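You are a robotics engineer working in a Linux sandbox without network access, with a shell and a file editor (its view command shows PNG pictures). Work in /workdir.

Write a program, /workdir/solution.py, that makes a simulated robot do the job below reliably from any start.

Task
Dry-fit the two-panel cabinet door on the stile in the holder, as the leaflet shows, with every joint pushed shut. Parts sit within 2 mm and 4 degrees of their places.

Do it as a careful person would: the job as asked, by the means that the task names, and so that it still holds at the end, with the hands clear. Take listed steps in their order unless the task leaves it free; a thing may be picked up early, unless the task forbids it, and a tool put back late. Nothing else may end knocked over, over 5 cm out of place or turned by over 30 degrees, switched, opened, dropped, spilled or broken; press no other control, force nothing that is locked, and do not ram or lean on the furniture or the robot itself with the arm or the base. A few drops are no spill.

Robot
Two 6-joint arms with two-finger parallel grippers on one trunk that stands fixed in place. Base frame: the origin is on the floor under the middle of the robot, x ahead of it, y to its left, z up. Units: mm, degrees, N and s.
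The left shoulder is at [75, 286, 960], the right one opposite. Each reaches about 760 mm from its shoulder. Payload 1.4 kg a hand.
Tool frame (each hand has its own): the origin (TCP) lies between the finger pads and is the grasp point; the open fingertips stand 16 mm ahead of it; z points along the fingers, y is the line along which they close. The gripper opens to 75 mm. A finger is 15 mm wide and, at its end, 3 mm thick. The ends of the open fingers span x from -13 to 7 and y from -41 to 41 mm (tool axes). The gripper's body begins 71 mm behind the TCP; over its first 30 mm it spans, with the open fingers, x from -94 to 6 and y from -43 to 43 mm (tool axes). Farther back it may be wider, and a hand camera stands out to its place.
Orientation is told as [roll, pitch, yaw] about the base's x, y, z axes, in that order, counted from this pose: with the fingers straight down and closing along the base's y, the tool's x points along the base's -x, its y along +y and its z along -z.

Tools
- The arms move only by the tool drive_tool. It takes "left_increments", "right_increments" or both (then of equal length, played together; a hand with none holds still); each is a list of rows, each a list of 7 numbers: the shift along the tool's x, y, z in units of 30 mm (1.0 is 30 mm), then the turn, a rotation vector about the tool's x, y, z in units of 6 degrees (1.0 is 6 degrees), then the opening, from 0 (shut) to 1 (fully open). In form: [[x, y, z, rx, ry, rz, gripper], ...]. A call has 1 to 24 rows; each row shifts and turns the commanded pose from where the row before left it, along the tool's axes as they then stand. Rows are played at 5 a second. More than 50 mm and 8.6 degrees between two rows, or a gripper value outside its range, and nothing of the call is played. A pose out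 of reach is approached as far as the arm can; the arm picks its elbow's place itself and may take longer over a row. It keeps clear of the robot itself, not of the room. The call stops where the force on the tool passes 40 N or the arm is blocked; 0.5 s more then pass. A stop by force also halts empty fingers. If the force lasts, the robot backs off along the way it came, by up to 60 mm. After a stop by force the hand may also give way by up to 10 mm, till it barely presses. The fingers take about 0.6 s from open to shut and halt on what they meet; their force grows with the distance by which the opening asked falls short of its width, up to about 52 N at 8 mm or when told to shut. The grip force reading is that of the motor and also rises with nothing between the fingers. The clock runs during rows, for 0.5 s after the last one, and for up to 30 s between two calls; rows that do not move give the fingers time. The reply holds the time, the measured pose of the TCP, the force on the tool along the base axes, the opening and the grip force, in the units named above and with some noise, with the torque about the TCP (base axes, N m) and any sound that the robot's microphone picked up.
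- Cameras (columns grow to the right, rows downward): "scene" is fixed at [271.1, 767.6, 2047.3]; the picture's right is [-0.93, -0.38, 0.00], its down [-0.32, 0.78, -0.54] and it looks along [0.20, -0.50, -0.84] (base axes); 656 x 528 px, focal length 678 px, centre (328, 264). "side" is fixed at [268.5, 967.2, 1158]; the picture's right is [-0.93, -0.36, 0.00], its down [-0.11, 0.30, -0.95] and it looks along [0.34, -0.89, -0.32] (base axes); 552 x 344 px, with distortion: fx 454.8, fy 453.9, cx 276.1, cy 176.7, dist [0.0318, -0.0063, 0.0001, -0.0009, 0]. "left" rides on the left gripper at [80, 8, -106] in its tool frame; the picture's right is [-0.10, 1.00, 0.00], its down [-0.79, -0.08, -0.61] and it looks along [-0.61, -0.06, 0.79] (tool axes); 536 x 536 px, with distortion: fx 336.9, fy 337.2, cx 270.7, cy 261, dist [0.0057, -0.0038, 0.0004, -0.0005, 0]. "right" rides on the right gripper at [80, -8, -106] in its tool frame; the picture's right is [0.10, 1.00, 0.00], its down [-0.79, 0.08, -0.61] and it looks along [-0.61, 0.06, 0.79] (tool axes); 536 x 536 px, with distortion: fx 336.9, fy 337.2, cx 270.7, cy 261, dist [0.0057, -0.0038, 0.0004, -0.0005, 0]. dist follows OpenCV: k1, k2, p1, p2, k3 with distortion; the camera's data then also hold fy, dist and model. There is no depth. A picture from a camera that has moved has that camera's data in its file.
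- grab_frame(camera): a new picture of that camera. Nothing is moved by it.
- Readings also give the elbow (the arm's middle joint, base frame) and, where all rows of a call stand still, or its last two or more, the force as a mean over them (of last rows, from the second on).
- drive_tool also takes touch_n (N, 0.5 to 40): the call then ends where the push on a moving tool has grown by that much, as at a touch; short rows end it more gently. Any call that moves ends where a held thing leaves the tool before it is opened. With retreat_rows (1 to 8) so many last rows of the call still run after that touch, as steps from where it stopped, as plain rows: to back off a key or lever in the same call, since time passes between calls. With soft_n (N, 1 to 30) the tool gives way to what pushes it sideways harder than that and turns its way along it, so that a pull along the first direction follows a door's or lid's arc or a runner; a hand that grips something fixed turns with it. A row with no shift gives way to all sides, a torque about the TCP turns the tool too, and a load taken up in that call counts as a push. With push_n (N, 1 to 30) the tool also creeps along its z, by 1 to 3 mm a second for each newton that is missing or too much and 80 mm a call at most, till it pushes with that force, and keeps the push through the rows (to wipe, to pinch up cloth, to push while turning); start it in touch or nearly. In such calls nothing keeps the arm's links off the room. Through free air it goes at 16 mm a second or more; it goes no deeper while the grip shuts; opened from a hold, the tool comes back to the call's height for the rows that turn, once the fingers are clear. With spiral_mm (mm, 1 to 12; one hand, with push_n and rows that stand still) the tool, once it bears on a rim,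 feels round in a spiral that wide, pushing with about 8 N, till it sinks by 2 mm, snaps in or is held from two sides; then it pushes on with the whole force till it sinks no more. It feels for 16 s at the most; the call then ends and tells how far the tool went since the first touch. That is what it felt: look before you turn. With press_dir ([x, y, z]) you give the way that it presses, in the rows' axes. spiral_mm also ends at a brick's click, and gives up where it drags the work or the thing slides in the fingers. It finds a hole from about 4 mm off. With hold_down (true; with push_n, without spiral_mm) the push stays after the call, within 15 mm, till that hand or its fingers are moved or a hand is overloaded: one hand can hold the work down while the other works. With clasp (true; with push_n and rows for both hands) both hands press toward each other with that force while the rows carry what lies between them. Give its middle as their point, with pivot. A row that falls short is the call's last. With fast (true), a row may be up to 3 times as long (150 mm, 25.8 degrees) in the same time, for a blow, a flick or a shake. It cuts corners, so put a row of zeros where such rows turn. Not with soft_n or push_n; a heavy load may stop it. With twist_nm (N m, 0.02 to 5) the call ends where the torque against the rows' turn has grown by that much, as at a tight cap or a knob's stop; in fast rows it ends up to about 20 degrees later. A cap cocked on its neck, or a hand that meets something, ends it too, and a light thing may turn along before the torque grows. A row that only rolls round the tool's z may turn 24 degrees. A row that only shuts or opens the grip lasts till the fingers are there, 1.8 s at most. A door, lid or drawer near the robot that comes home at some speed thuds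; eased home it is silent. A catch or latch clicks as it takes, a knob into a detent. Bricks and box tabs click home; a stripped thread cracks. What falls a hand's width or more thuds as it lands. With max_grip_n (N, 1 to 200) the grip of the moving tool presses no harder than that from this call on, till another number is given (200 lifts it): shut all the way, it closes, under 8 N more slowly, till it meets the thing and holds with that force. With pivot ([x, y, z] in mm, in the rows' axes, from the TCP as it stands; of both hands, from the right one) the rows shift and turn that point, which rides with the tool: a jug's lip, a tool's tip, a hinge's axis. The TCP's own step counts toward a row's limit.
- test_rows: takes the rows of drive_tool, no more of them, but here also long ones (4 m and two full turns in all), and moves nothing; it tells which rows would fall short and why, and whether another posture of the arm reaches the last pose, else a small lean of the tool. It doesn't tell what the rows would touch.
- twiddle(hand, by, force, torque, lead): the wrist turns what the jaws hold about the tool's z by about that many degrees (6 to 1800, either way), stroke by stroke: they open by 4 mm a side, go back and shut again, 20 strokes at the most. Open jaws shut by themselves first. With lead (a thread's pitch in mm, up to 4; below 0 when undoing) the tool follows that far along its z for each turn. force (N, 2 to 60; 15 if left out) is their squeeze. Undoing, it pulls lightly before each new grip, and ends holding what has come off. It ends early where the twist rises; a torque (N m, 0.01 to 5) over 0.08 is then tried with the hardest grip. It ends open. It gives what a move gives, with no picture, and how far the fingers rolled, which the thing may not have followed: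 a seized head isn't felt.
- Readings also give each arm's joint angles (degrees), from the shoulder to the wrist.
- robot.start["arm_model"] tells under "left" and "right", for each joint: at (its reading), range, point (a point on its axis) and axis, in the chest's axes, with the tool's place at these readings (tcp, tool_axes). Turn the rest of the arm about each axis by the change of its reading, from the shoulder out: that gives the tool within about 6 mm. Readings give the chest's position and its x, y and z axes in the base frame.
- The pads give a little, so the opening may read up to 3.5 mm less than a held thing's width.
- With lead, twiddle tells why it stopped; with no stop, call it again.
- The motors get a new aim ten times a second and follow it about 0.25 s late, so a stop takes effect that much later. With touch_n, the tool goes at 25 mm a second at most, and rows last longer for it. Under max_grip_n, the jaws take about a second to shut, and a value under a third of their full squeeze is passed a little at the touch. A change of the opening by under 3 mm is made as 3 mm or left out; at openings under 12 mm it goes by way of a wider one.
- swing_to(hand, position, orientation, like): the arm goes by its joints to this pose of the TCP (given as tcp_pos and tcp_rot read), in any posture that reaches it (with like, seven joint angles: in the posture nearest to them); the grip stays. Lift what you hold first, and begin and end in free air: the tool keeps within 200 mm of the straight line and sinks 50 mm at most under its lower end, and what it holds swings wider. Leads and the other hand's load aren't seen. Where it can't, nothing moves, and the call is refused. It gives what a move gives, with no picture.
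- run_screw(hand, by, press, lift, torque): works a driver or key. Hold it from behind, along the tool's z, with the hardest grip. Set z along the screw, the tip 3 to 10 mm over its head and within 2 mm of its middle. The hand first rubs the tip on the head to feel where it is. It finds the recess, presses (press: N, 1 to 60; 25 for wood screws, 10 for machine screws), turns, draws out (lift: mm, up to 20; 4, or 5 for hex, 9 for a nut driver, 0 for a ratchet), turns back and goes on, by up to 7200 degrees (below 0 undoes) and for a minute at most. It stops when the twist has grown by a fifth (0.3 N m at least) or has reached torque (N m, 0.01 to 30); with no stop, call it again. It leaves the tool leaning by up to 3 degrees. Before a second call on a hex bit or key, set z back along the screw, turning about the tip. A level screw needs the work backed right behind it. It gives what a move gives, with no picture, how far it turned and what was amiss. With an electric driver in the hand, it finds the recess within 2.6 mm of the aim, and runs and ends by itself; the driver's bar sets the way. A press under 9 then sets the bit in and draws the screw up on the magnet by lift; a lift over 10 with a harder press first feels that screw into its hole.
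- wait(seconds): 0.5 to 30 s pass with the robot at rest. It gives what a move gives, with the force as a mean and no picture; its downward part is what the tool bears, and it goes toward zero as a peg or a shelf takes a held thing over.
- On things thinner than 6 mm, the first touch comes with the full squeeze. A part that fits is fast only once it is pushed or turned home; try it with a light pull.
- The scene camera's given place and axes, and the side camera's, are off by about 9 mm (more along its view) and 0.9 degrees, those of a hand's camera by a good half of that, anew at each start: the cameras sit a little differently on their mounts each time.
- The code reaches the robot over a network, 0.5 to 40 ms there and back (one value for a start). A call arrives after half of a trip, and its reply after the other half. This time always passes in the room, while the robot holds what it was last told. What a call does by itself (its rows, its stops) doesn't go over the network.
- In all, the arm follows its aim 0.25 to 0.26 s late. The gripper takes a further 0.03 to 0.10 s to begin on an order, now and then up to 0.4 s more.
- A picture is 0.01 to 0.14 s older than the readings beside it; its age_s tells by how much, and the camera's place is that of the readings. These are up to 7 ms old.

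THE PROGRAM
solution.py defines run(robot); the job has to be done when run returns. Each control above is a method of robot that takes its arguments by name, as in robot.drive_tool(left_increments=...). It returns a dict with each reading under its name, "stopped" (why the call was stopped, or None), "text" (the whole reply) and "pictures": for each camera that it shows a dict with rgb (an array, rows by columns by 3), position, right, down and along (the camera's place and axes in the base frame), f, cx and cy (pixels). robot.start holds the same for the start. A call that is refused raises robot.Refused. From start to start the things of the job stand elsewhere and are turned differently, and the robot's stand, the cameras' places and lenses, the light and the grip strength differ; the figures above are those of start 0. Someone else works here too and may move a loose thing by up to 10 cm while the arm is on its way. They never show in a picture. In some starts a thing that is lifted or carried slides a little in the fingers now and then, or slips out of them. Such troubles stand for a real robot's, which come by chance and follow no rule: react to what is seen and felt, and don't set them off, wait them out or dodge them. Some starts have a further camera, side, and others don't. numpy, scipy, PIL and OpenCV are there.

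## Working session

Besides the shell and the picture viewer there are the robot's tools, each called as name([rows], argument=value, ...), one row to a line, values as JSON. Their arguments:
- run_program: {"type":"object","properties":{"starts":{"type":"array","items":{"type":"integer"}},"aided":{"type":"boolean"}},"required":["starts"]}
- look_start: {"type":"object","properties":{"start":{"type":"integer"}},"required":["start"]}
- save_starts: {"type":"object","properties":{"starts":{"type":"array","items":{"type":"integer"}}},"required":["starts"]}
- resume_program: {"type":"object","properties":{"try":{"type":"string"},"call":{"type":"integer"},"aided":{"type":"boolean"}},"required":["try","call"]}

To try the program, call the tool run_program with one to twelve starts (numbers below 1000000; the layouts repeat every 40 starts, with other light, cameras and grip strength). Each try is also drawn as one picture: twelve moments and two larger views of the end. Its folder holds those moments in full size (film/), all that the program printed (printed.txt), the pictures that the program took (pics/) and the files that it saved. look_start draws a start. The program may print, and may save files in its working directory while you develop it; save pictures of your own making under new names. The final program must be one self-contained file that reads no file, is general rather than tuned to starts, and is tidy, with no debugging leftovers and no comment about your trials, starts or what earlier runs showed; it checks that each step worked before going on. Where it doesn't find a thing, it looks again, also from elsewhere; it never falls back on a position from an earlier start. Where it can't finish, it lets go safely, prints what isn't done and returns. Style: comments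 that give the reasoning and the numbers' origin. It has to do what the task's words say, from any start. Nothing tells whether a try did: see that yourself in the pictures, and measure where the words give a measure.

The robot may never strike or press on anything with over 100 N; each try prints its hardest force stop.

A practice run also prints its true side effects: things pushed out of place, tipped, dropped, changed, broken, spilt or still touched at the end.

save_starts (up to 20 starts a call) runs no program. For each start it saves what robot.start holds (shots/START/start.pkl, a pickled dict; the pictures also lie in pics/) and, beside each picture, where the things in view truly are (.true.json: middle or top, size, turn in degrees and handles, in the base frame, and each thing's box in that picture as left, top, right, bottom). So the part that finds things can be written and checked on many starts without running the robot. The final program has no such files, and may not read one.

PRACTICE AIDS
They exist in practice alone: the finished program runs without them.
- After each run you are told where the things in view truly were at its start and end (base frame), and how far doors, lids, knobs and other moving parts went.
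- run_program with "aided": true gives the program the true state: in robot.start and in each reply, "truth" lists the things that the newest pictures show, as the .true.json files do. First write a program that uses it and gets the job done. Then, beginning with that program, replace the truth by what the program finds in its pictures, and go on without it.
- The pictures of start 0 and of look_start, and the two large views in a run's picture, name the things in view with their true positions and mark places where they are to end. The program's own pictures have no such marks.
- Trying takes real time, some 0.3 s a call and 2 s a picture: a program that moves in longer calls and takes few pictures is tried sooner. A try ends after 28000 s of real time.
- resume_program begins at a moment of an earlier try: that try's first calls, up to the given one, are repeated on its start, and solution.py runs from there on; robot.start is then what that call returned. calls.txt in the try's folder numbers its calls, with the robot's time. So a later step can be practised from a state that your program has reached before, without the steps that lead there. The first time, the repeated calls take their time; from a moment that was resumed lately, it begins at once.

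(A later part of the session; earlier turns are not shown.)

View /workdir/dev/m.png

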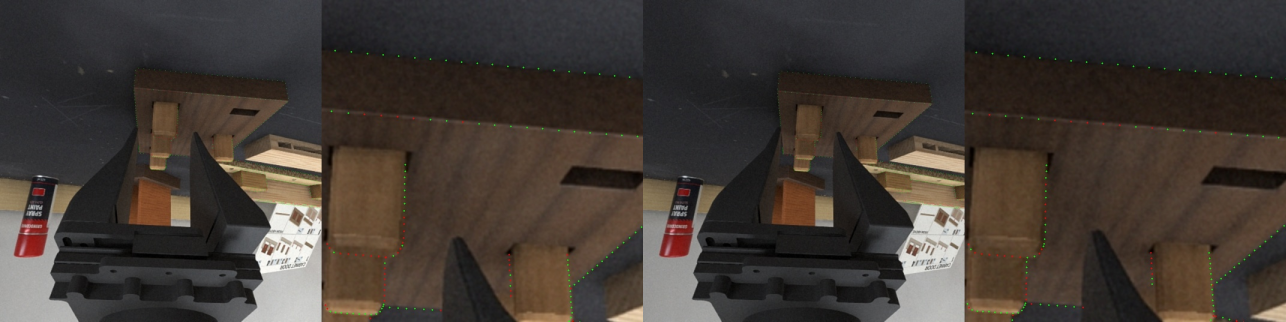

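```bash
cd /workdir; wc -l src/*.py dev/*.py; cat src/a_geometry.py src/b_shapes.py
```

```text
   103 src/a_geometry.py
   168 src/b_shapes.py
   247 src/c_vision.py
   148 src/d_hand.py
   232 src/e_arm.py
   156 src/f_parts.py
   293 src/g_cell.py
   201 src/h_plan.py
    99 src/i_skills.py
   256 src/j_fitting.py
   341 src/k_finding.py
   130 src/l_job.py
  2374 dev/all.py
    45 dev/ba.py
    10 dev/common.py
    25 dev/core.py
     7 dev/ed.py
    44 dev/ex1.py
    23 dev/ex2.py
    30 dev/exlib.py
    87 dev/hook.py
    39 dev/kin.py
    38 dev/sim.py
     4 dev/stub.py
    19 dev/t1.py
    24 dev/t10.py
    18 dev/t11.py
     7 dev/t12.py
    22 dev/t13.py
    21 dev/t2.py
    37 dev/t3.py
    25 dev/t4.py
    35 dev/t5.py
    21 dev/t6.py
    26 dev/t7.py
    28 dev/t8.py
    17 dev/t9.py
    13 dev/tab.py
   114 dev/vis0.py
    15 dev/vk.py
  5542 total
import contextlib
import copy
import functools
import itertools
import warnings

import cv2
import numpy as np
from scipy.optimize import least_squares
from scipy.sparse.csgraph import dijkstra
from scipy.spatial import ConvexHull
from scipy.spatial.transform import Rotation

# ---------------------------------------------------------------------------
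# Poses: 4 x 4 matrices, millimetres and degrees
# ---------------------------------------------------------------------------

DEG = np.pi / 180
EYE = np.eye(3)
X, Y, Z = EYE
DOWN = np.diag([-1.0, 1.0, -1.0])       # the tool's axes at roll = pitch = yaw = 0


def turn(axis, angle):
    """Rotation by an angle, or by an array of angles, about base axis 0, 1 or 2."""
    angle = np.asarray(angle, float) * DEG
    i, j = (axis + 1) % 3, (axis + 2) % 3
    R = np.zeros(angle.shape + (3, 3))
    R[..., axis, axis] = 1
    R[..., i, i] = R[..., j, j] = np.cos(angle)
    R[..., j, i] = np.sin(angle)
    R[..., i, j] = -np.sin(angle)
    return R


def rx(angle):
    return turn(0, angle)


def ry(angle):
    return turn(1, angle)


def rz(angle):
    return turn(2, angle)


def pose(R=EYE, p=(0, 0, 0)):
    R, p = np.asarray(R, float), np.asarray(p, float)
    T = np.zeros(np.broadcast_shapes(R.shape[:-2], p.shape[:-1]) + (4, 4))
    T[..., :3, :3], T[..., :3, 3], T[..., 3, 3] = R, p, 1
    return T


def shift(x=0.0, y=0.0, z=0.0):
    return pose(EYE, np.stack(np.broadcast_arrays(x, y, z), -1))


def inv(T):
    Rt = np.swapaxes(T[..., :3, :3], -1, -2)
    return pose(Rt, -(Rt @ T[..., :3, 3:])[..., 0])


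def apply(T, points):
    """Points (n x 3, or a single one) carried by a pose or by a stack of poses."""
    points = np.asarray(points, float)
    if points.ndim == 1:
        return T[..., :3, :3] @ points + T[..., :3, 3]
    return points @ np.swapaxes(T[..., :3, :3], -1, -2) + T[..., None, :3, 3]


def exp6(v):
    """The pose for a shift v[:3] and a rotation vector v[3:]."""
    v = np.asarray(v, float)
    R = Rotation.from_rotvec(v[..., 3:].reshape(-1, 3), degrees=True).as_matrix()
    return pose(R.reshape(v.shape[:-1] + (3, 3)), v[..., :3])


def log6(T):
    turned = Rotation.from_matrix(T[..., :3, :3].reshape(-1, 3, 3)).as_rotvec(degrees=True)
    return np.concatenate([T[..., :3, 3], turned.reshape(T.shape[:-2] + (3,))], -1)


def about(point, R):
    """The motion that turns the room by R about a point."""
    return pose(R, point - R @ point)


def norm(v):
    return np.linalg.norm(v, axis=-1)


def unit(v):
    return v / np.maximum(norm(v), 1e-9)[..., None]


def angle_between(a, b):
    return np.arccos(np.clip((unit(a) * unit(b)).sum(-1), -1, 1)) / DEG


def grid(*axes):
    """Every combination of the given values, one array for each axis."""
    return [a.ravel().astype(float) for a in np.meshgrid(*axes, indexing="ij")]


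# ---------------------------------------------------------------------------
# Shapes: convex pieces (what hides and what collides) and edges (what is seen)
# ---------------------------------------------------------------------------

TABLE = 740.0                           # height of the bench top
PLATE = 12.0                            # thickness of the holder's plate
MORTISES = (-157.5, 0.0, 157.5)         # along a stile, from its middle
BAYS = (-81.5, 81.5)                    # middles of the two panels along a stile


def corners(lo, hi):
    return np.array(list(itertools.product(*zip(lo, hi))), float)


def bounds(points):
    lo, hi = points.min(0), points.max(0)
    return (hi + lo) / 2, (hi - lo) / 2


class Shape:
    """Edges are kept as sample points, each with its tangent and the normals of its two faces."""

    def __init__(self, spacing=4.0, colour="wood"):
        self.spacing, self.colour = spacing, colour
        self.hulls, self.planes, self.rows = [], [], []

    def solid(self, points):
        hull = ConvexHull(points)
        self.hulls.append(np.asarray(points, float)[hull.vertices])
        self.planes.append(np.unique(hull.equations.round(4), axis=0))
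        return self

    def edge(self, a, b, n1, n2, into=(0, 0, 0)):
        """`into` points from the rim of a mortise or groove into that darker hollow."""
        a, b = np.array(a, float), np.array(b, float)
        count = max(round(norm(b - a) / self.spacing), 1)
        for t in (np.arange(count) + 0.5) / count:
            self.rows.append([a + t * (b - a), (b - a) / count, n1, n2, into])

    def box(self, lo, hi):
        ends = np.array([lo, hi], float)
        for k, u, v in itertools.product(range(3), (0, 1), (0, 1)):
            i, j = (k + 1) % 3, (k + 2) % 3
            a = ends[0].copy()
            a[i], a[j] = ends[u, i], ends[v, j]
            b = a.copy()
            b[k] = ends[1, k]
            self.edge(a, b, EYE[i] * (2 * u - 1), EYE[j] * (2 * v - 1))
        return self.solid(corners(lo, hi))

    def hollow(self, x0, x1, half_width, z):
        """The rim of a mortise or groove in the face at height z."""
        normal = Z * np.sign(z)
        for side in (-1, 1):
            y = side * half_width
            self.edge((x0, y, z), (x1, y, z), normal, normal, -side * Y)
        for x, into in ((x0, X), (x1, -X)):
            self.edge((x, -half_width, z), (x, half_width, z), normal, normal, into)

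    def done(self):
        rows = np.array(self.rows, float).reshape(-1, 5, 3)
        self.point, self.step, self.n1, self.n2, self.into = np.swapaxes(rows, 0, 1)
        self.vertices = np.vstack(self.hulls)
        self.middle, self.half = bounds(self.vertices)
        self.boxes = [bounds(hull) for hull in self.hulls]
        return self


def stile_shape():
    """x along the stile, y through its thickness, the mortises in the +z face."""
    shape = Shape().box((-180, -10, -22.5), (180, 10, 22.5))
    for x in MORTISES:
        shape.hollow(x - 10.4, x + 10.4, 4.25, 22.5)
    for x in BAYS:
        shape.hollow(x - 61.5, x + 61.5, 3.45, 22.5)
    return shape.done()


def rail_shape(width, grooves):
    """x across the rail, y through its thickness, z along it; a single groove is on +x."""
    shape, half = Shape(3.0), width / 2
    shape.solid(corners((-half, -10, -65), (half, 10, 65)))
    for sx, sy in itertools.product((-1, 1), (-1, 1)):
        shape.edge((sx * half, sy * 10, -65), (sx * half, sy * 10, 65), sx * X, sy * Y)
        lip, floor = (3.45 * sy, sx * (half - 8.6)) if sx in grooves else (0, None)
        if lip:
            shape.edge((sx * half, lip, -65), (sx * half, lip, 65), sx * X, sx * X, -sy * Y)
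        for sz in (-1, 1):
            z, end = 65 * sz, sz * Z
            shape.edge((0, sy * 10, z), (sx * half, sy * 10, z), sy * Y, end)
            shape.edge((sx * half, lip, z), (sx * half, sy * 10, z), sx * X, end)
            if lip:
                shape.edge((floor, lip, z), (sx * half, lip, z), end, end)
                shape.edge((floor, 0, z), (floor, lip, z), end, end)
    for z in (-65, 65):
        shape.hollow(-10.4, 10.4, 4.25, z)
    return shape.done()


def holder_shape():
    """The origin is where the middle of the seated stile is; the plate's top is 22.5 below."""
    shape, floor = Shape(5.0), -22.5
    shape.box((-197.5, -45, floor - PLATE), (197.5, 45, floor))
    for s in (-1, 1):
        x0, x1 = sorted((80.4 * s, 140 * s))
        shape.box((x0, 10.4, floor), (x1, 33.7, floor + 30))
        shape.box((x0, -33.7, floor), (x1, -10.4, floor + 30))
        x0, x1 = sorted((181.2 * s, 195.4 * s))
        shape.box((x0, -30, floor), (x1, 30, floor + 15.8))
    return shape.done()


def tenon_shape():
    """20 x 8 x 39 mm, of eight-sided section, tapering by 1.3 mm toward both ends."""
    def ring(w, t, bevel, z):
        half = [(w, t - bevel), (w - bevel, t), (bevel - w, t), (-w, t - bevel)]
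        return np.array([(s * x, s * y, z) for s in (1, -1) for x, y in half])

    rings = [ring(8.7, 2.8, 1.6, -19.5), ring(10, 4, 2.3, -16.8), ring(10, 4, 2.3, 16.8),
             ring(8.7, 2.8, 1.6, 19.5)]
    faces = [unit(np.cross(np.roll(a, -1, 0) - a, b - a)) for a, b in zip(rings, rings[1:])]
    faces = [np.tile(-Z, (8, 1)), *faces, np.tile(Z, (8, 1))]
    shape = Shape(2.0, "beech").solid(np.vstack(rings))
    for k, i in itertools.product(range(4), range(8)):
        shape.edge(rings[k][i], rings[k][(i + 1) % 8], faces[k][i], faces[k + 1][i])
        if k < 3:
            shape.edge(rings[k][i], rings[k + 1][i], faces[k + 1][i - 1], faces[k + 1][i])
    return shape.done()


def leaflet_shape():
    """An A3 card that leans back by 30 degrees on a prop; the origin is on the bench."""
    shape = Shape(10.0, "white")
    rim = np.array([(-210, -96, 0), (210, -96, 0), (210, 52, 259), (-210, 52, 259)])
    face = unit(np.cross(rim[1] - rim[0], rim[2] - rim[1]))
    for a, b in zip(rim, np.roll(rim, -1, 0)):
        out = 0.01 * unit(np.cross(b - a, face))
        shape.edge(a, b, out + face, out - face)
    shape.solid(np.vstack([rim, rim - face])).done()
    shape.middle, shape.half = bounds(corners((-210, -96, 0), (210, 97, 265)))
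    shape.boxes = [bounds(corners((-210, 0.57 * z - 96, 0), (210, 97 - z / 7, z + 22)))
                   for z in range(0, 250, 22)]
    return shape


def block_shape(size, colour=None):
    half = np.array(size) / 2
    return Shape(colour=colour).box(-half, half).done()


STILE = stile_shape()
NARROW_RAIL = rail_shape(45, (1,))
WIDE_RAIL = rail_shape(56, (-1, 1))
HOLDER = holder_shape()
PANEL = block_shape((121, 6, 144), "orange")
BLOCK = block_shape((116, 140, 18), "brown")
STAND = block_shape((150, 100, 26), "brown")
LEAFLET = leaflet_shape()
TENON = tenon_shape()


class Body:
    def __init__(self, name, shape, T, carrier=None):
        self.name, self.shape, self.T = name, shape, T
        self.examined = False           # whether a hand's camera has seen it where it is now
        self.carrier = carrier          # the block or stand that it stands in
```

```bash
cd /workdir; cat src/c_vision.py src/d_hand.py
```

```text
# ---------------------------------------------------------------------------
# Vision: the edges of known shapes are laid onto the edges in the pictures
# ---------------------------------------------------------------------------

class View:
    """One picture, with the best present estimate T of its camera's pose."""

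    def __init__(self, picture):
        self.rgb = picture["rgb"]
        self.f = np.array([picture["f"], picture.get("fy", picture["f"])])
        self.centre = np.array([picture["cx"], picture["cy"]]) - 0.5
        self.dist = np.array(picture.get("dist", np.zeros(5)), float)
        u, _, v = np.linalg.svd(np.array([picture[k] for k in ("right", "down", "along")]).T)
        self.T = pose(u @ v, picture["position"])
        self.screens = []               # parts of the robot that may stand in the way
        # Brightness and two colour differences: shaded wood is no brighter than the bench,
        # but warmer.
        r, g, b = cv2.split(cv2.GaussianBlur(self.rgb.astype(np.float32), (0, 0), 0.7))
        self.channels = cv2.merge([(r + g + b) / 3, r - b, (r + b) / 2 - g])
        self.slopes = [cv2.Sobel(self.channels, -1, *d, scale=1 / 8) for d in ((1, 0), (0, 1))]
        # In the shade all contrasts shrink with the brightness.
        self.gain = 180 / (30 + np.minimum(cv2.blur(self.channels[..., 0], (7, 7)), 170))

    def project(self, points):
        Q = (points - self.T[:3, 3]) @ self.T[:3, :3]
        depth = np.maximum(Q[..., 2], 1.0)
        x, y = Q[..., 0] / depth, Q[..., 1] / depth
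        r = np.minimum(x * x + y * y, 2)
        k1, k2, p1, p2, _ = self.dist
        k = 1 + k1 * r + k2 * r * r
        return np.stack([x * k + 2 * p1 * x * y + p2 * (r + 2 * x * x),
                         y * k + 2 * p2 * x * y + p1 * (r + 2 * y * y)], -1) * self.f + self.centre

    def shows(self, points, border=3):
        uv = self.project(points)
        size = np.array(self.rgb.shape[1::-1])
        ahead = (points - self.T[:3, 3]) @ self.T[:3, 2] > 25
        return ahead & ((uv > border) & (uv < size - 1 - border)).all(-1)


def first_hit(eye, points, bodies, grow=-0.15):
    """Where each ray from the eye first meets a body; 1 is the place of the ray's point."""
    first = np.full(len(points), np.inf)
    for body in bodies:
        back = inv(body.T)
        origin = apply(back, eye)
        rays = apply(back, points) - origin
        for planes in body.shape.planes:
            height = planes[:, :3] @ origin + planes[:, 3] - grow
            rate = rays @ planes[:, :3].T
            t = -height / np.where(np.abs(rate) < 1e-9, 1e-9, rate)
            enter = np.where(rate <= -1e-9, t, -np.inf).max(1)
            leave = np.where(rate > -1e-9, t, np.inf).min(1)
            first = np.where((enter < leave) & (enter > 0), np.minimum(first, enter), first)
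    return first


class Edges:
    """The edge samples of one body that one view should show."""

    def __init__(self, view, body, scene):
        self.view, self.body = view, body
        shape, T, eye = body.shape, body.T, view.T[:3, 3]
        sight = unit(apply(inv(T), eye) - shape.point)
        facing1, facing2 = (sight * shape.n1).sum(1), (sight * shape.n2).sum(1)
        rim = shape.into.any(1)
        P = apply(T, shape.point)
        keep = (np.maximum(facing1, facing2) > np.where(rim, 0.2, 0.02)) & view.shows(P)
        # An edge within the outline goes if it is blunt, or if a face beside it is seen edge on.
        blunt = ((shape.n1 * shape.n2).sum(1) > 0.2) & (norm(shape.n1 - shape.n2) > 0.1)
        least = np.minimum(facing1, facing2)
        keep &= (least <= 0) | ((least > 0.04) & ~blunt)
        index = np.flatnonzero(keep)
        solids = scene if body in scene else scene + [body]
        index = index[(first_hit(eye, P[index], solids) > 1)
                      & (first_hit(eye, P[index], view.screens, 0.8) > 1)]
        self.P, R = P[index], T[:3, :3]
        self.uv = view.project(self.P)
        along = view.project(self.P + shape.step[index] @ R.T) - self.uv
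        self.normal = unit(along[:, ::-1] * [1, -1])
        self.rate = np.stack([((view.project(self.P + 0.1 * e) - self.uv) * self.normal).sum(1) * 10
                              for e in EYE], 1)
        # The normal is made to point off the wood: out of the outline, or into a hollow.
        outward = np.where(rim[index, None], shape.into[index], (shape.n1 + shape.n2)[index]) @ R.T
        flip = np.where((self.rate * outward).sum(1) < 0, -1, 1)[:, None]
        self.normal, self.rate = self.normal * flip, self.rate * flip
        self.outline = outline = least[index] <= 0
        beside = self.P + unit(self.rate) * (2.5 / np.maximum(norm(self.rate), 0.1))[:, None]
        to_bench = (TABLE - eye[2]) / np.minimum(beside[:, 2] - eye[2], -1e-6)
        on_bench = (to_bench < 4) & np.isinf(first_hit(eye, beside, solids))
        self.darker_outside = rim[index] | (outline & on_bench & (shape.colour != "brown"))
        self.weight = np.minimum(norm(along) / 4, 1) * np.where(rim[index] | outline, 1.0, 0.6)

    def profiles(self, offsets):
        """Edge strength across each sample at the given offsets in pixels, and the gain there."""
        if not len(self.P):
            return np.zeros((2, 0, len(offsets)))
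        where = (self.uv[:, None] + offsets[:, None] * self.normal[:, None]).astype(np.float32)
        gx, gy = [cv2.remap(g, where, None, cv2.INTER_LINEAR) for g in self.view.slopes]
        nx, ny = self.normal.T.astype(np.float32)[:, :, None, None]
        across = gx * nx + gy * ny
        strength = norm(across)
        wrong = norm(gy * nx - gx * ny) > 0.5 * strength
        wrong |= self.darker_outside[:, None] & (across[..., 0] + across[..., 1] > 0)
        faint = 1.8 if self.body.shape.colour == "brown" else 1       # dark wood on a dark bench
        return np.array([np.where(wrong, 0.1 * strength, strength),
                         faint * cv2.remap(self.view.gain, where, None, cv2.INTER_NEAREST)])


class Freedom:
    """Views and bodies that may be off together: by spread @ x in a frame, with x ~ N(0, 1)."""

    def __init__(self, members, frame, spread):
        spread = np.array(spread, float)
        self.members, self.frame = members, frame.copy()
        self.spread = np.diag(spread)[:, spread > 0] if spread.ndim == 1 else spread
        self.x = np.zeros(self.spread.shape[1])

    def motion(self):
        return self.frame @ exp6(self.spread @ self.x) @ inv(self.frame)

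    def jacobian(self, edges):
        sign = (edges.body in self.members) - (edges.view in self.members)
        R, origin = self.frame[:3, :3], self.frame[:3, 3]
        turning = np.cross(edges.P - origin, edges.rate) * DEG
        return sign * np.hstack([edges.rate @ R, turning @ R]) @ self.spread


def on_bench(body, mm, degrees):
    return Freedom([body], pose(EYE, body.T[:3, 3]), [mm, mm, 0, 0, 0, degrees])


def in_space(member, mm, degrees):
    return Freedom([member], member.T, [mm] * 3 + [degrees] * 3)


class Fit:
    """Moves the members of the freedoms to where the edges of `bodies` match the views best."""

    STEP = 0.5                          # pixels between two samples of a profile
    CLUSTER = 0.2                       # neighbouring samples err together, so each counts less

    def __init__(self, views, bodies, scene, freedoms, reach=12):
        self.views, self.bodies, self.scene, self.freedoms = views, bodies, scene, freedoms
        self.origin = {m: m.T for f in freedoms for m in f.members}
        self.x = np.zeros(sum(len(f.x) for f in freedoms))
        self.rng = np.random.default_rng(0)
        while reach > 5:
            self.improve(reach, starts=40)
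            reach = reach / 2.5
        self.improve(4)
        self.improve(2.5)

    def place(self, x):
        self.x, at = x, 0
        for member, T in self.origin.items():
            member.T = T
        for freedom in self.freedoms:
            freedom.x = x[at:at + len(freedom.x)]
            at += len(freedom.x)
            motion = freedom.motion()
            for member in freedom.members:
                member.T = motion @ member.T

    def improve(self, reach, starts=1):
        """One linearised round: find the peaks across all edges, then the x that meets most."""
        self.edges = [Edges(v, b, self.scene) for v in self.views for b in self.bodies]
        offsets = np.arange(-int(reach) - 1, int(reach) + 1.01, self.STEP)
        profile, gain = np.concatenate([e.profiles(offsets) for e in self.edges], 1)
        weight = np.concatenate([e.weight for e in self.edges])
        size = len(self.x)
        self.matched, self.information, self.score = np.zeros(len(weight)), np.eye(size), 0.0
        if not len(weight):
            return
        J = np.vstack([np.hstack([f.jacobian(e) for f in self.freedoms] + [e.P[:, :0]])
                       for e in self.edges])
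        peak_at, peak_trust = self.nearest_peaks(profile, gain, offsets)
        rows = np.arange(len(weight))

        def lookup(dx):
            moved = dx @ J.T
            column = np.clip((moved - offsets[0]) / self.STEP + 0.5, 0, len(offsets) - 1).astype(int)
            return peak_at[rows, column] - moved, peak_trust[rows, column] * weight

        def merit(dx, width):
            miss, trust = lookup(dx)
            prior = ((self.x + dx) ** 2).sum(1) / 2
            return (trust / (1 + (miss / width) ** 2)).sum(1) - prior / 0.6

        dx, widths = np.zeros((1, size)), (1.2, 0.8, 0.6, 0.5)
        if starts > 1 and size:
            # Starting guesses follow the prior, cut down to what the profiles can tell.
            spread = np.eye(size) + J.T @ (J * weight[:, None]) / weight.sum() * 12 / reach ** 2
            dx = self.rng.normal(size=(1200, size)) @ np.linalg.cholesky(np.linalg.inv(spread)).T
            dx[0] = 0
            rank = merit(dx, 1 + reach / 12)
            rank[0] = np.inf
            dx = dx[np.argsort(-rank)[:starts]]
            widths = np.geomspace(1 + reach / 8, 0.7, 7)
        for width in widths:
            miss, trust = lookup(dx)
            w = trust / (1 + (miss / (1.5 * width)) ** 2) ** 2 * self.CLUSTER / width ** 2
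            H = np.swapaxes(J * w[:, :, None], 1, 2) @ J + np.eye(size)
            dx = dx + np.linalg.solve(H, ((w * miss) @ J - self.x - dx)[..., None])[..., 0]
        merits = merit(dx, 0.9)
        best = int(np.argmax(merits))
        miss, trust = lookup(dx[best:best + 1])
        self.matched = (trust / (1 + (miss / 1.2) ** 4))[0]
        self.information, self.score = H[best], merits[best]
        self.place(self.x + dx[best])

    def nearest_peaks(self, profile, gain, offsets):
        """For each offset the most attractive peak near it, and how far to trust that peak."""
        left, mid, right = profile[:, :-2], profile[:, 1:-1], profile[:, 2:]
        height = np.where((mid >= left) & (mid > right) & (mid > 2), mid * gain[:, 1:-1], 0)
        place = offsets[1:-1] + self.STEP / 2 * (left - right) / np.minimum(left - 2 * mid + right,
                                                                            -1e-6)
        # Wood grain gives slopes of up to about 5 levels a pixel, true edges mostly over 12.
        trust = np.minimum(height / 12, 1) ** 1.5 * np.sqrt(
            height / np.maximum(cv2.dilate(height, np.ones((1, 13))), 1e-6))
        order = np.argsort(-height, axis=1)[:, :min(2 + len(offsets) // 10, 10)]
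        place, trust = (np.take_along_axis(a, order, 1)[:, None] for a in (place, trust))
        pick = (trust / (1.5 + np.abs(place - offsets[:, None]))).argmax(2)
        return (np.take_along_axis(place[:, 0], pick, 1), np.take_along_axis(trust[:, 0], pick, 1))

    def support(self, bodies=None, view=None):
        """The share of the expected edge length that was found, and that length in samples."""
        found = expected = at = 0
        for e in self.edges:
            if (bodies is None or e.body in bodies) and view in (None, e.view):
                found += self.matched[at:at + len(e.weight)].sum()
                expected += e.weight.sum()
            at += len(e.weight)
        return found / max(expected, 1e-6), expected

    def evidence(self, bodies):
        """Edge found less edge missed, for telling rival poses of the bodies apart."""
        share, length = self.support(bodies)
        return (share - 0.4) * length

    def covariance(self, freedom):
        """Of the freedom's shift and turn, in its own frame."""
        at = sum(len(f.x) for f in self.freedoms[:self.freedoms.index(freedom)])
        part = slice(at, at + len(freedom.x))
        return freedom.spread @ np.linalg.inv(self.information)[part, part] @ freedom.spread.T


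# ---------------------------------------------------------------------------
# The robot's own shape and kinematics; side is +1 for the left arm, -1 for the right
# ---------------------------------------------------------------------------

# Joint ranges and link lengths are those of robot.start["arm_model"], without its idle joint.
LOW = np.array([-148, -88, 2, -88, 2, -118.0])
HIGH = np.array([173, 118, 175, 88, 178, 118.0])
UPPER_ARM, FOREARM, ELBOW_CRANK, WRIST = 264.0, 245.0, 60.0, 74.2
TOOL = np.array([44.0, 0, 166])         # from where the last two axes cross to the TCP
OPEN = 75.0
PINCH = np.array([0, 0, 9.0])           # middle of the fingertips' bearing, in the tool's frame
FINGERTIP = np.array([5.0, 1.63, 16])   # the tip's corner nearest the camera, off the pad's face


def links(side, q):
    """The frames after each joint, and lastly the tool's, for angles q (... x 6)."""
    q = np.moveaxis(np.asarray(q, float), -1, 0)
    frames = [pose(rz(-side * q[0]), (60, 300 * side, 960))]
    for R, step in ((ry(q[1]), (20, 0, 0)), (ry(q[2]), (0, 0, UPPER_ARM)),
                    (ry(q[3]), (-ELBOW_CRANK, 0, FOREARM)),
                    (rx(side * (90 - q[4])), (0, 0, WRIST)),
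                    (rz(-side * q[5]), (0, 0, 0)), (EYE, TOOL)):
        frames.append(frames[-1] @ pose(R, step))
    return frames


def forward(side, q):
    return links(side, q)[-1]


def inverse(side, T):
    """The one set of angles for each pose, and how many mm the arm could stretch farther."""
    R = T[..., :3, :3]
    w = T[..., :3, 3] - R @ TOOL - (60, 300 * side, 960)
    heading = np.arctan2(w[..., 1], w[..., 0])
    M = rz(-heading / DEG) @ R
    pitch = (np.arctan2(M[..., 0, 2], M[..., 2, 2]) + 1) % (2 * np.pi) - 1
    out = norm(w[..., :2]) - 20 - WRIST * np.sin(pitch)
    up = w[..., 2] - WRIST * np.cos(pitch)
    fore, span = np.hypot(FOREARM, ELBOW_CRANK), np.hypot(out, up)
    bend = np.arccos(np.clip((span ** 2 - UPPER_ARM ** 2 - fore ** 2) / (2 * UPPER_ARM * fore),
                             -1, 1))
    q2 = np.arctan2(out, up) - np.arctan2(fore * np.sin(bend), UPPER_ARM + fore * np.cos(bend))
    q3 = bend + np.arctan2(ELBOW_CRANK, FOREARM)
    q5 = np.pi / 2 + side * np.arcsin(np.clip(M[..., 1, 2], -1, 1))
    q6 = -side * np.arctan2(M[..., 1, 0], M[..., 1, 1])
    q = np.stack([-side * heading, q2, q3, pitch - q2 - q3, q5, q6], -1)
    return q / DEG, UPPER_ARM + fore - span


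def jacobian(side, q, point):
    """Speed of a point on the tool (mm) and the tool's turn (radians), per radian of each joint."""
    frames = links(side, q)
    ways = (-side * Z, Y, Y, Y, -side * X, -side * Z)
    axes = np.array([f[:3, :3] @ way for f, way in zip(frames, ways)])
    levers = point - np.array([f[:3, 3] for f in frames[:6]])
    return np.vstack([np.cross(axes, levers).T, axes.T])


def camera_mount(side):
    """The hand camera's nominal pose in the tool's frame."""
    u, _, v = np.linalg.svd([[-0.10 * side, -0.79, -0.61], [1, -0.08 * side, -0.06 * side],
                             [0, -0.61, 0.79]])
    return pose(u @ v, (80, 8 * side, -106))


# A finger in slices: z, then from and to along x, then its two faces off the pad's plane.
FINGER = np.array([[16, -6, 5, 0, 3.2], [0, -12, 5.5, 0, 5.5], [-22, -30, 6, 0.5, 13],
                   [-42, -56, 6, 2, 21], [-60, -90, 6, 3, 23]])


@functools.lru_cache(maxsize=None)
def hand_shape(opening):
    """The gripper as it hides things from a camera: two fingers, their rack and the motors."""
    shape = Shape()
    for sign in (-1, 1):
        slices = [corners((x0, sign * (opening / 2 + y0), z), (x1, sign * (opening / 2 + y1), z))
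                  for z, x0, x1, y0, y1 in FINGER]
        for a, b in zip(slices, slices[1:]):
            shape.solid(np.vstack([a, b]))
    shape.solid(corners((-92, -44, -86), (5, 44, -62)))
    return shape.solid(corners((-78, -34, -270), (-10, 34, -86))).done()


def hand_balls():
    """The gripper as it collides: rows of x, y, z, radius and the way it moves as the jaws open.

    All but the fingers are a few mm too big, as they need more leeway than the fingertips.
    """
    balls = []
    for z in (14.4, 11, 7, 3, -2, -8, -15, -23, -32, -42, -52):
        x0, x1, y0, y1 = (np.interp(-z, -FINGER[:, 0], column) for column in FINGER.T[1:])
        r = (y1 - y0) / 2
        for x in np.linspace(x0 + r, x1 - r, 4 if z > -40 else 6):
            balls += [(x, sign * (y0 + r), z, r, sign) for sign in (-1, 1)]
    balls += [(x, y, -75, 17, 0) for x, y in zip(*grid(np.linspace(-80, -8, 5), (-32, -11, 11, 32)))]
    balls += [(-44, 0, z, 36, 0) for z in (-105, -135, -166)] + [(-82, 0, -95, 20, 0)]
    balls += [(x, 0, -125 + x / 10, 9, 0) for x in range(0, 80, 12)]        # the camera's rod
    return np.array(balls + [(86, 0, -114, 24, 0)])                          # the camera


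HAND_BALLS = hand_balls()
FINGER_BALLS = HAND_BALLS[:, 4] != 0
# The rest of the arm: the number of the link, then x, y, z and radius in its frame.
LINK_BALLS = np.array([(1, 0, 0, z, 48) for z in (90, 150, 210, 264)]
                      + [(2, -60, 0, z, 46) for z in (30, 85, 140, 195, 245)]
                      + [(3, -25, 0, 35, 45), (3, -62, 0, 74, 38)])
ARM_RADII = np.concatenate([HAND_BALLS[:, 3], LINK_BALLS[:, 4]])


def hand_centres(T, opening):
    spread = np.asarray(opening)[..., None, None] / 2 * np.outer(HAND_BALLS[:, 4], Y)
    return apply(T, HAND_BALLS[:, :3] + spread)


def box_gaps(centres, radii, T, half):
    """How far balls stay off a box."""
    over = np.abs((centres - T[:3, 3]) @ T[:3, :3]) - half
    return norm(np.maximum(over, 0)) + np.minimum(over.max(-1), 0) - radii


def ball_gap(a, a_radii, b, b_radii):
    """The least gap between two sets of balls, or between stacks of such sets."""
    squares = ((a * a).sum(-1)[..., :, None] + (b * b).sum(-1)[..., None, :]
               - 2 * a @ np.swapaxes(b, -1, -2))
    return (np.sqrt(np.maximum(squares, 0)) - a_radii[:, None] - b_radii).min((-1, -2))


def body_gap(centres, radii, bodies, bench=True):
    """The least gap between each set of balls in a stack and the bodies, up to 60 mm."""
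    gap = np.minimum((centres[..., 2] - TABLE - radii).min(-1) if bench else 60, 60)
    gap = gap + np.zeros(centres.shape[:-2])
    flat, radii = centres.reshape(-1, *centres.shape[-2:]), np.asarray(radii, float)
    for body in bodies if len(flat) else ():
        near = box_gaps(flat, radii, body.T @ shift(*body.shape.middle), body.shape.half)
        sets, balls = np.nonzero(near < gap.reshape(-1, 1))
        for middle, half in body.shape.boxes:
            found = box_gaps(flat[sets, balls], radii[balls], body.T @ shift(*middle), half)
            least = gap.flatten()
            np.minimum.at(least, sets, found)
            gap = least.reshape(gap.shape)
    return gap


def overlaps(points, bodies):
    return body_gap(points, np.zeros(len(points)), bodies, bench=False) < 0
```

```bash
cd /workdir; cat src/e_arm.py
```

```text
# ---------------------------------------------------------------------------
# One arm: where it truly is, and how to make its soft joints go where they should
# ---------------------------------------------------------------------------

# The joints act like springs to their aims (N m a degree) and trail them by their friction
# (degrees); both follow from the torques and lags that the readings show.
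STIFFNESS = np.array([80, 80, 80, 10, 10, 10]) * DEG
FRICTION = np.array([0.15, 0.42, 0.12, 0.1, 0.15, 0.15])
# How far the readings may be off: six joint zeros, the shoulder's pose, the tool's pose.
DOUBT = np.array([1.5, 1.5, 1.5, 4, 2, 2, 25, 22, 10, 1, 1, 1.2, 1.5, 1.5, 1.5, 0.6, 0.6, 0.6])
WOBBLE = np.array([1.0, 1.0, 1.0, 0.25, 0.25, 0.25])     # what that model leaves unexplained
LONGEST_LEAD = 215.0                    # with its aim 240 mm ahead, the arm counts as blocked


class Setback(Exception):
    """A step went wrong in a way that a fresh look and another attempt may mend."""


class NoWay(Setback):
    """A move could not be planned; nothing has moved."""


class Arm:
    def __init__(self, robot, name):
        self.robot, self.name, self.side = robot, name, 1 if name == "left" else -1
        self.mount = camera_mount(self.side)
        self.error, self.doubt, self.sightings = np.zeros(18), np.diag(DOUBT), []
        self.local = np.eye(4)          # what the newest picture adds to the model
        self.sag = np.zeros(6)          # how far the joints hang behind their aims, less friction
        self.opening, self.squeeze = OPEN, 200
        self.held = self.grasp = None   # the part in the jaws, and the tool's pose in its frame
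        self.gripped = 0.0              # the part's width between the jaws
        self.other = None
        self.read(robot.start)
        self.aim = self.q

    def read(self, reply):
        def get(key):
            return np.array(reply[f"{self.name}_{key}"], float)

        roll, pitch, yaw = get("tcp_rot")
        joints = np.delete(get("joint angles"), 2)
        # The pose is told more finely than the angles, but is ambiguous near a stretched arm.
        fine, _ = inverse(self.side, pose(rz(yaw) @ ry(pitch) @ rx(roll) @ DOWN, get("tcp_pos")))
        self.q = fine if np.abs(fine - joints).max() < 0.5 else joints
        self.width, self.force = float(get("grip_width")), get("wrist_force")
        self.carry()

    def slipped(self):
        return self.held and self.width < self.gripped - 4.5

    def carry(self):
        if self.held:
            self.held.T = self.tool() @ inv(self.grasp)

    # -- where the arm is

    def model(self, q, error):
        return (exp6(error[..., 6:12]) @ forward(self.side, q + error[..., :6])
                @ exp6(error[..., 12:]))

    def tool(self, q=None):
        return self.local @ self.model(self.q if q is None else q, self.error)

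    def solve(self, T):
        """The readings at which the tool is truly at T, and the leeway (mm) left to the limits."""
        T = inv(self.local @ exp6(self.error[6:12])) @ T @ inv(exp6(self.error[12:]))
        q, stretch = inverse(self.side, T)
        q = q - self.error[:6]
        return q, np.minimum(stretch, 2 * np.minimum(q - LOW, HIGH - q).min(-1))

    def balls(self, q=None, opening=None):
        q = self.q if q is None else q
        base = self.local @ exp6(self.error[6:12])
        frames = links(self.side, q + self.error[:6])
        rest = np.stack([apply(base @ frames[int(n)], p) for n, *p, _ in LINK_BALLS], -2)
        hand = hand_centres(self.tool(q), self.width if opening is None else opening)
        return np.concatenate([hand, rest], -2)

    def screen(self):
        return Body("hand", hand_shape(round(self.width)), self.tool())

    def camera_doubt(self):
        """The spread of the camera's pose, in its own frame."""
        camera = self.model(self.q, self.error) @ self.mount
        moved = self.model(self.q, self.error + 0.01 * self.doubt.T) @ self.mount
        spread = log6(inv(camera) @ moved).T / 0.01
        return np.linalg.cholesky(spread @ spread.T + np.diag(WOBBLE ** 2))

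    def learn(self, camera, covariance):
        """Refits the model to all sightings of the camera's true pose, this one included."""
        weight = np.linalg.inv(np.linalg.cholesky(covariance + np.diag(WOBBLE ** 2)))
        self.sightings = self.sightings[:8] + self.sightings[8:][-50:] + [(self.q, camera, weight)]
        q, seen, weights = map(np.array, zip(*self.sightings))

        def misses(error):
            off = log6(inv(self.model(q, error[..., None, :]) @ self.mount) @ seen)
            return (weights @ off[..., None])[..., 0]

        for _ in range(3):
            miss = misses(self.error)
            J = ((misses(self.error + np.diag(0.01 * DOUBT)) - miss) / 0.01).reshape(18, -1).T
            trust = np.repeat(1 / (1 + (miss ** 2).sum(1) / 30), 6)[:, None]
            H = J.T @ (trust * J) + np.eye(18)
            step = np.linalg.solve(H, (trust * J).T @ miss.ravel() + self.error / DOUBT)
            self.error = self.error - DOUBT * step
        self.doubt = DOUBT[:, None] * np.linalg.cholesky(np.linalg.inv(H))

    def fix(self, camera):
        self.local = camera @ inv(self.model(self.q, self.error) @ self.mount)

    # -- moving

    def play(self, aims, **options):
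        """Sends the joints' aims as rows. After a stop the robot aims at where it stands."""
        aims = np.vstack([self.aim, np.clip(aims, LOW, HIGH)])
        poses = forward(self.side, aims)
        steps = log6(inv(poses[:-1]) @ poses[1:])
        pieces = np.maximum(norm(steps[:, :3]) / 48, norm(steps[:, 3:]) / 8.2).astype(int) + 1
        aims = np.vstack([np.linspace(a, b, n + 1)[1:] for a, b, n in zip(aims, aims[1:], pieces)])
        for at in range(0, len(aims), 24):
            poses = forward(self.side, np.vstack([self.aim, aims[at:at + 24]]))
            steps = log6(inv(poses[:-1]) @ poses[1:]) / (30, 30, 30, 6, 6, 6)
            rows = np.column_stack([steps, np.full(len(steps), self.opening / OPEN)])
            reply = self.robot.drive_tool(**{f"{self.name}_increments": rows.tolist()}, **options)
            self.aim = aims[at:at + 24][-1]
            self.read(reply)
            self.other.read(reply)
            if reply["stopped"]:
                self.aim = self.q
                raise Setback(f"the {self.name} arm was stopped: {reply['stopped']}")
            if "out of reach" in reply["text"]:
                self.anchor()

    def anchor(self):
        """Rows only tell steps, so the robot is once told in full the pose that it aims at."""
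        T = forward(self.side, self.q)
        with warnings.catch_warnings():
            warnings.simplefilter("ignore")
            angles = Rotation.from_matrix(T[:3, :3] @ DOWN).as_euler("xyz", degrees=True)
        self.aim = self.q
        with contextlib.suppress(self.robot.Refused):
            self.read(self.robot.swing_to(hand=self.name, position=T[:3, 3].tolist(),
                                          orientation=angles.tolist()))

    def glide(self, aims, speed=30.0, rest=1):
        """Through the given aims at up to `speed` mm a row, starting and ending gently."""
        aims = np.vstack([self.aim, aims])
        fine = np.vstack([np.linspace(a, b, 8, endpoint=False) for a, b in zip(aims, aims[1:])]
                         + [aims[-1]])
        poses = forward(self.side, fine)
        steps = log6(inv(poses[:-1]) @ poses[1:])
        length = np.maximum(norm(steps[:, :3]), 5 * norm(steps[:, 3:])) / speed
        way = np.concatenate([[0], np.cumsum(length + 1e-9)])
        count = int(np.ceil(way[-1] + min(2.0, way[-1])))
        pace = np.minimum(np.minimum(np.arange(count), np.arange(count)[::-1]) + 1, 3)
        marks = np.cumsum(pace) / pace.sum() * way[-1]
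        rows = np.column_stack([np.interp(marks, way, column) for column in fine.T])
        self.play(np.vstack([rows] + [rows[-1]] * rest))

    def lead(self, q, force, point=PINCH):
        """How far the aims must be ahead of the joints to exert a force at a point of the tool."""
        J = jacobian(self.side, q + self.error[:6], apply(self.model(q, self.error), point))
        return force @ J[:3] / 1000 / STIFFNESS

    def give(self, q):
        """How many mm the aim has to go down for each newton of a push, in a stack of postures."""
        ahead = self.tool(q[..., None, :] + np.eye(6))[..., 2, 3] - self.tool(q)[..., None, 2, 3]
        return (ahead ** 2 / DEG / 1000 / STIFFNESS).sum(-1)

    def through(self, path, speed=30.0, learn=0.0, force=0 * Z, point=PINCH):
        """Takes the joints through a path of readings, bearing with a force on what they meet.

        In free air the sag is corrected by what the joints fall short, up to `learn` degrees.
        """
        weight = Z * self.held.kind.weight if self.held else 0 * Z
        self.glide([q + self.sag + FRICTION * np.tanh((q - before) / 0.15) + self.lead(q, weight)
                    + self.lead(q, force, point) for q, before in zip(path, [self.q, *path])], speed)
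        self.sag = np.clip(self.sag + np.clip(0.4 * (path[-1] - self.q), -learn, learn), -3, 3)

    def straight(self, T):
        """The readings along a straight line from here to T."""
        start = self.tool()
        way = log6(inv(start) @ T)
        count = int(max(norm(way[:3]) / 12, norm(way[3:]) / 4)) + 1
        path, leeway = self.solve(start @ exp6(np.linspace(0, way, count + 1)[1:]))
        if leeway.min() < -3:
            raise NoWay(f"the {self.name} arm does not reach")
        return list(path)

    def move(self, T, speed=12.0, **options):
        self.through(self.straight(T), speed, **options)

    def settle(self, T, within=1.2, tries=4, points=(PINCH,)):
        """Moves to T and nudges until some points of the tool are there: the joints stick and slip."""
        self.move(T, learn=0.15)
        goal, _ = self.solve(T)
        for attempt in range(tries):
            miss = norm((apply(self.tool(), points) - apply(T, points)) * (1, 1, 0.5)).max()
            if miss < within:
                break
            if miss > 6: say('FAR', attempt, self.name, log6(inv(T) @ self.tool()), goal - self.q, self.sag, self.force)
            if miss > 8 and attempt > 1:
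                raise Setback(f"something holds the {self.name} arm back")
            self.glide([self.aim + 0.8 * (goal - self.q)])

    def shove(self, travel, force, point=PINCH):
        """Pushes straight down through a point of the tool, on something that may give by `travel`.

        The push swings round the vertical, as the joints' friction would else cant the part.
        """
        q, _ = self.solve(shift(z=-np.linspace(0, min(travel, 14), 24)) @ self.tool())
        give = self.give(q[-1])
        force = min(force, LONGEST_LEAD / give)
        ramp = int(force * give / 40) + 1
        down = np.interp(range(24), (-1, ramp, 22 - ramp, 22), (0, force, force, 2))
        swing = np.interp(range(24), (ramp - 1, 20 - ramp, 22 - ramp), (0, 2 + force / 12, 0))
        forces = swing[:, None] * rz(65 * np.arange(24))[..., 0] - np.outer(down, Z)
        with contextlib.suppress(Setback):
            self.play(q + self.sag + self.lead(q[-1], forces, point))
        self.glide([self.q + self.sag + self.lead(q[-1], -Z, point)])

    def relax(self):
        self.glide([self.q + self.sag])

    def jaws(self, opening, squeeze=200):
        self.opening, options = float(np.clip(opening, 0, OPEN)), {}
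        if squeeze != self.squeeze:
            self.squeeze = options["max_grip_n"] = squeeze
        self.play([self.aim] * 3, **options)
```

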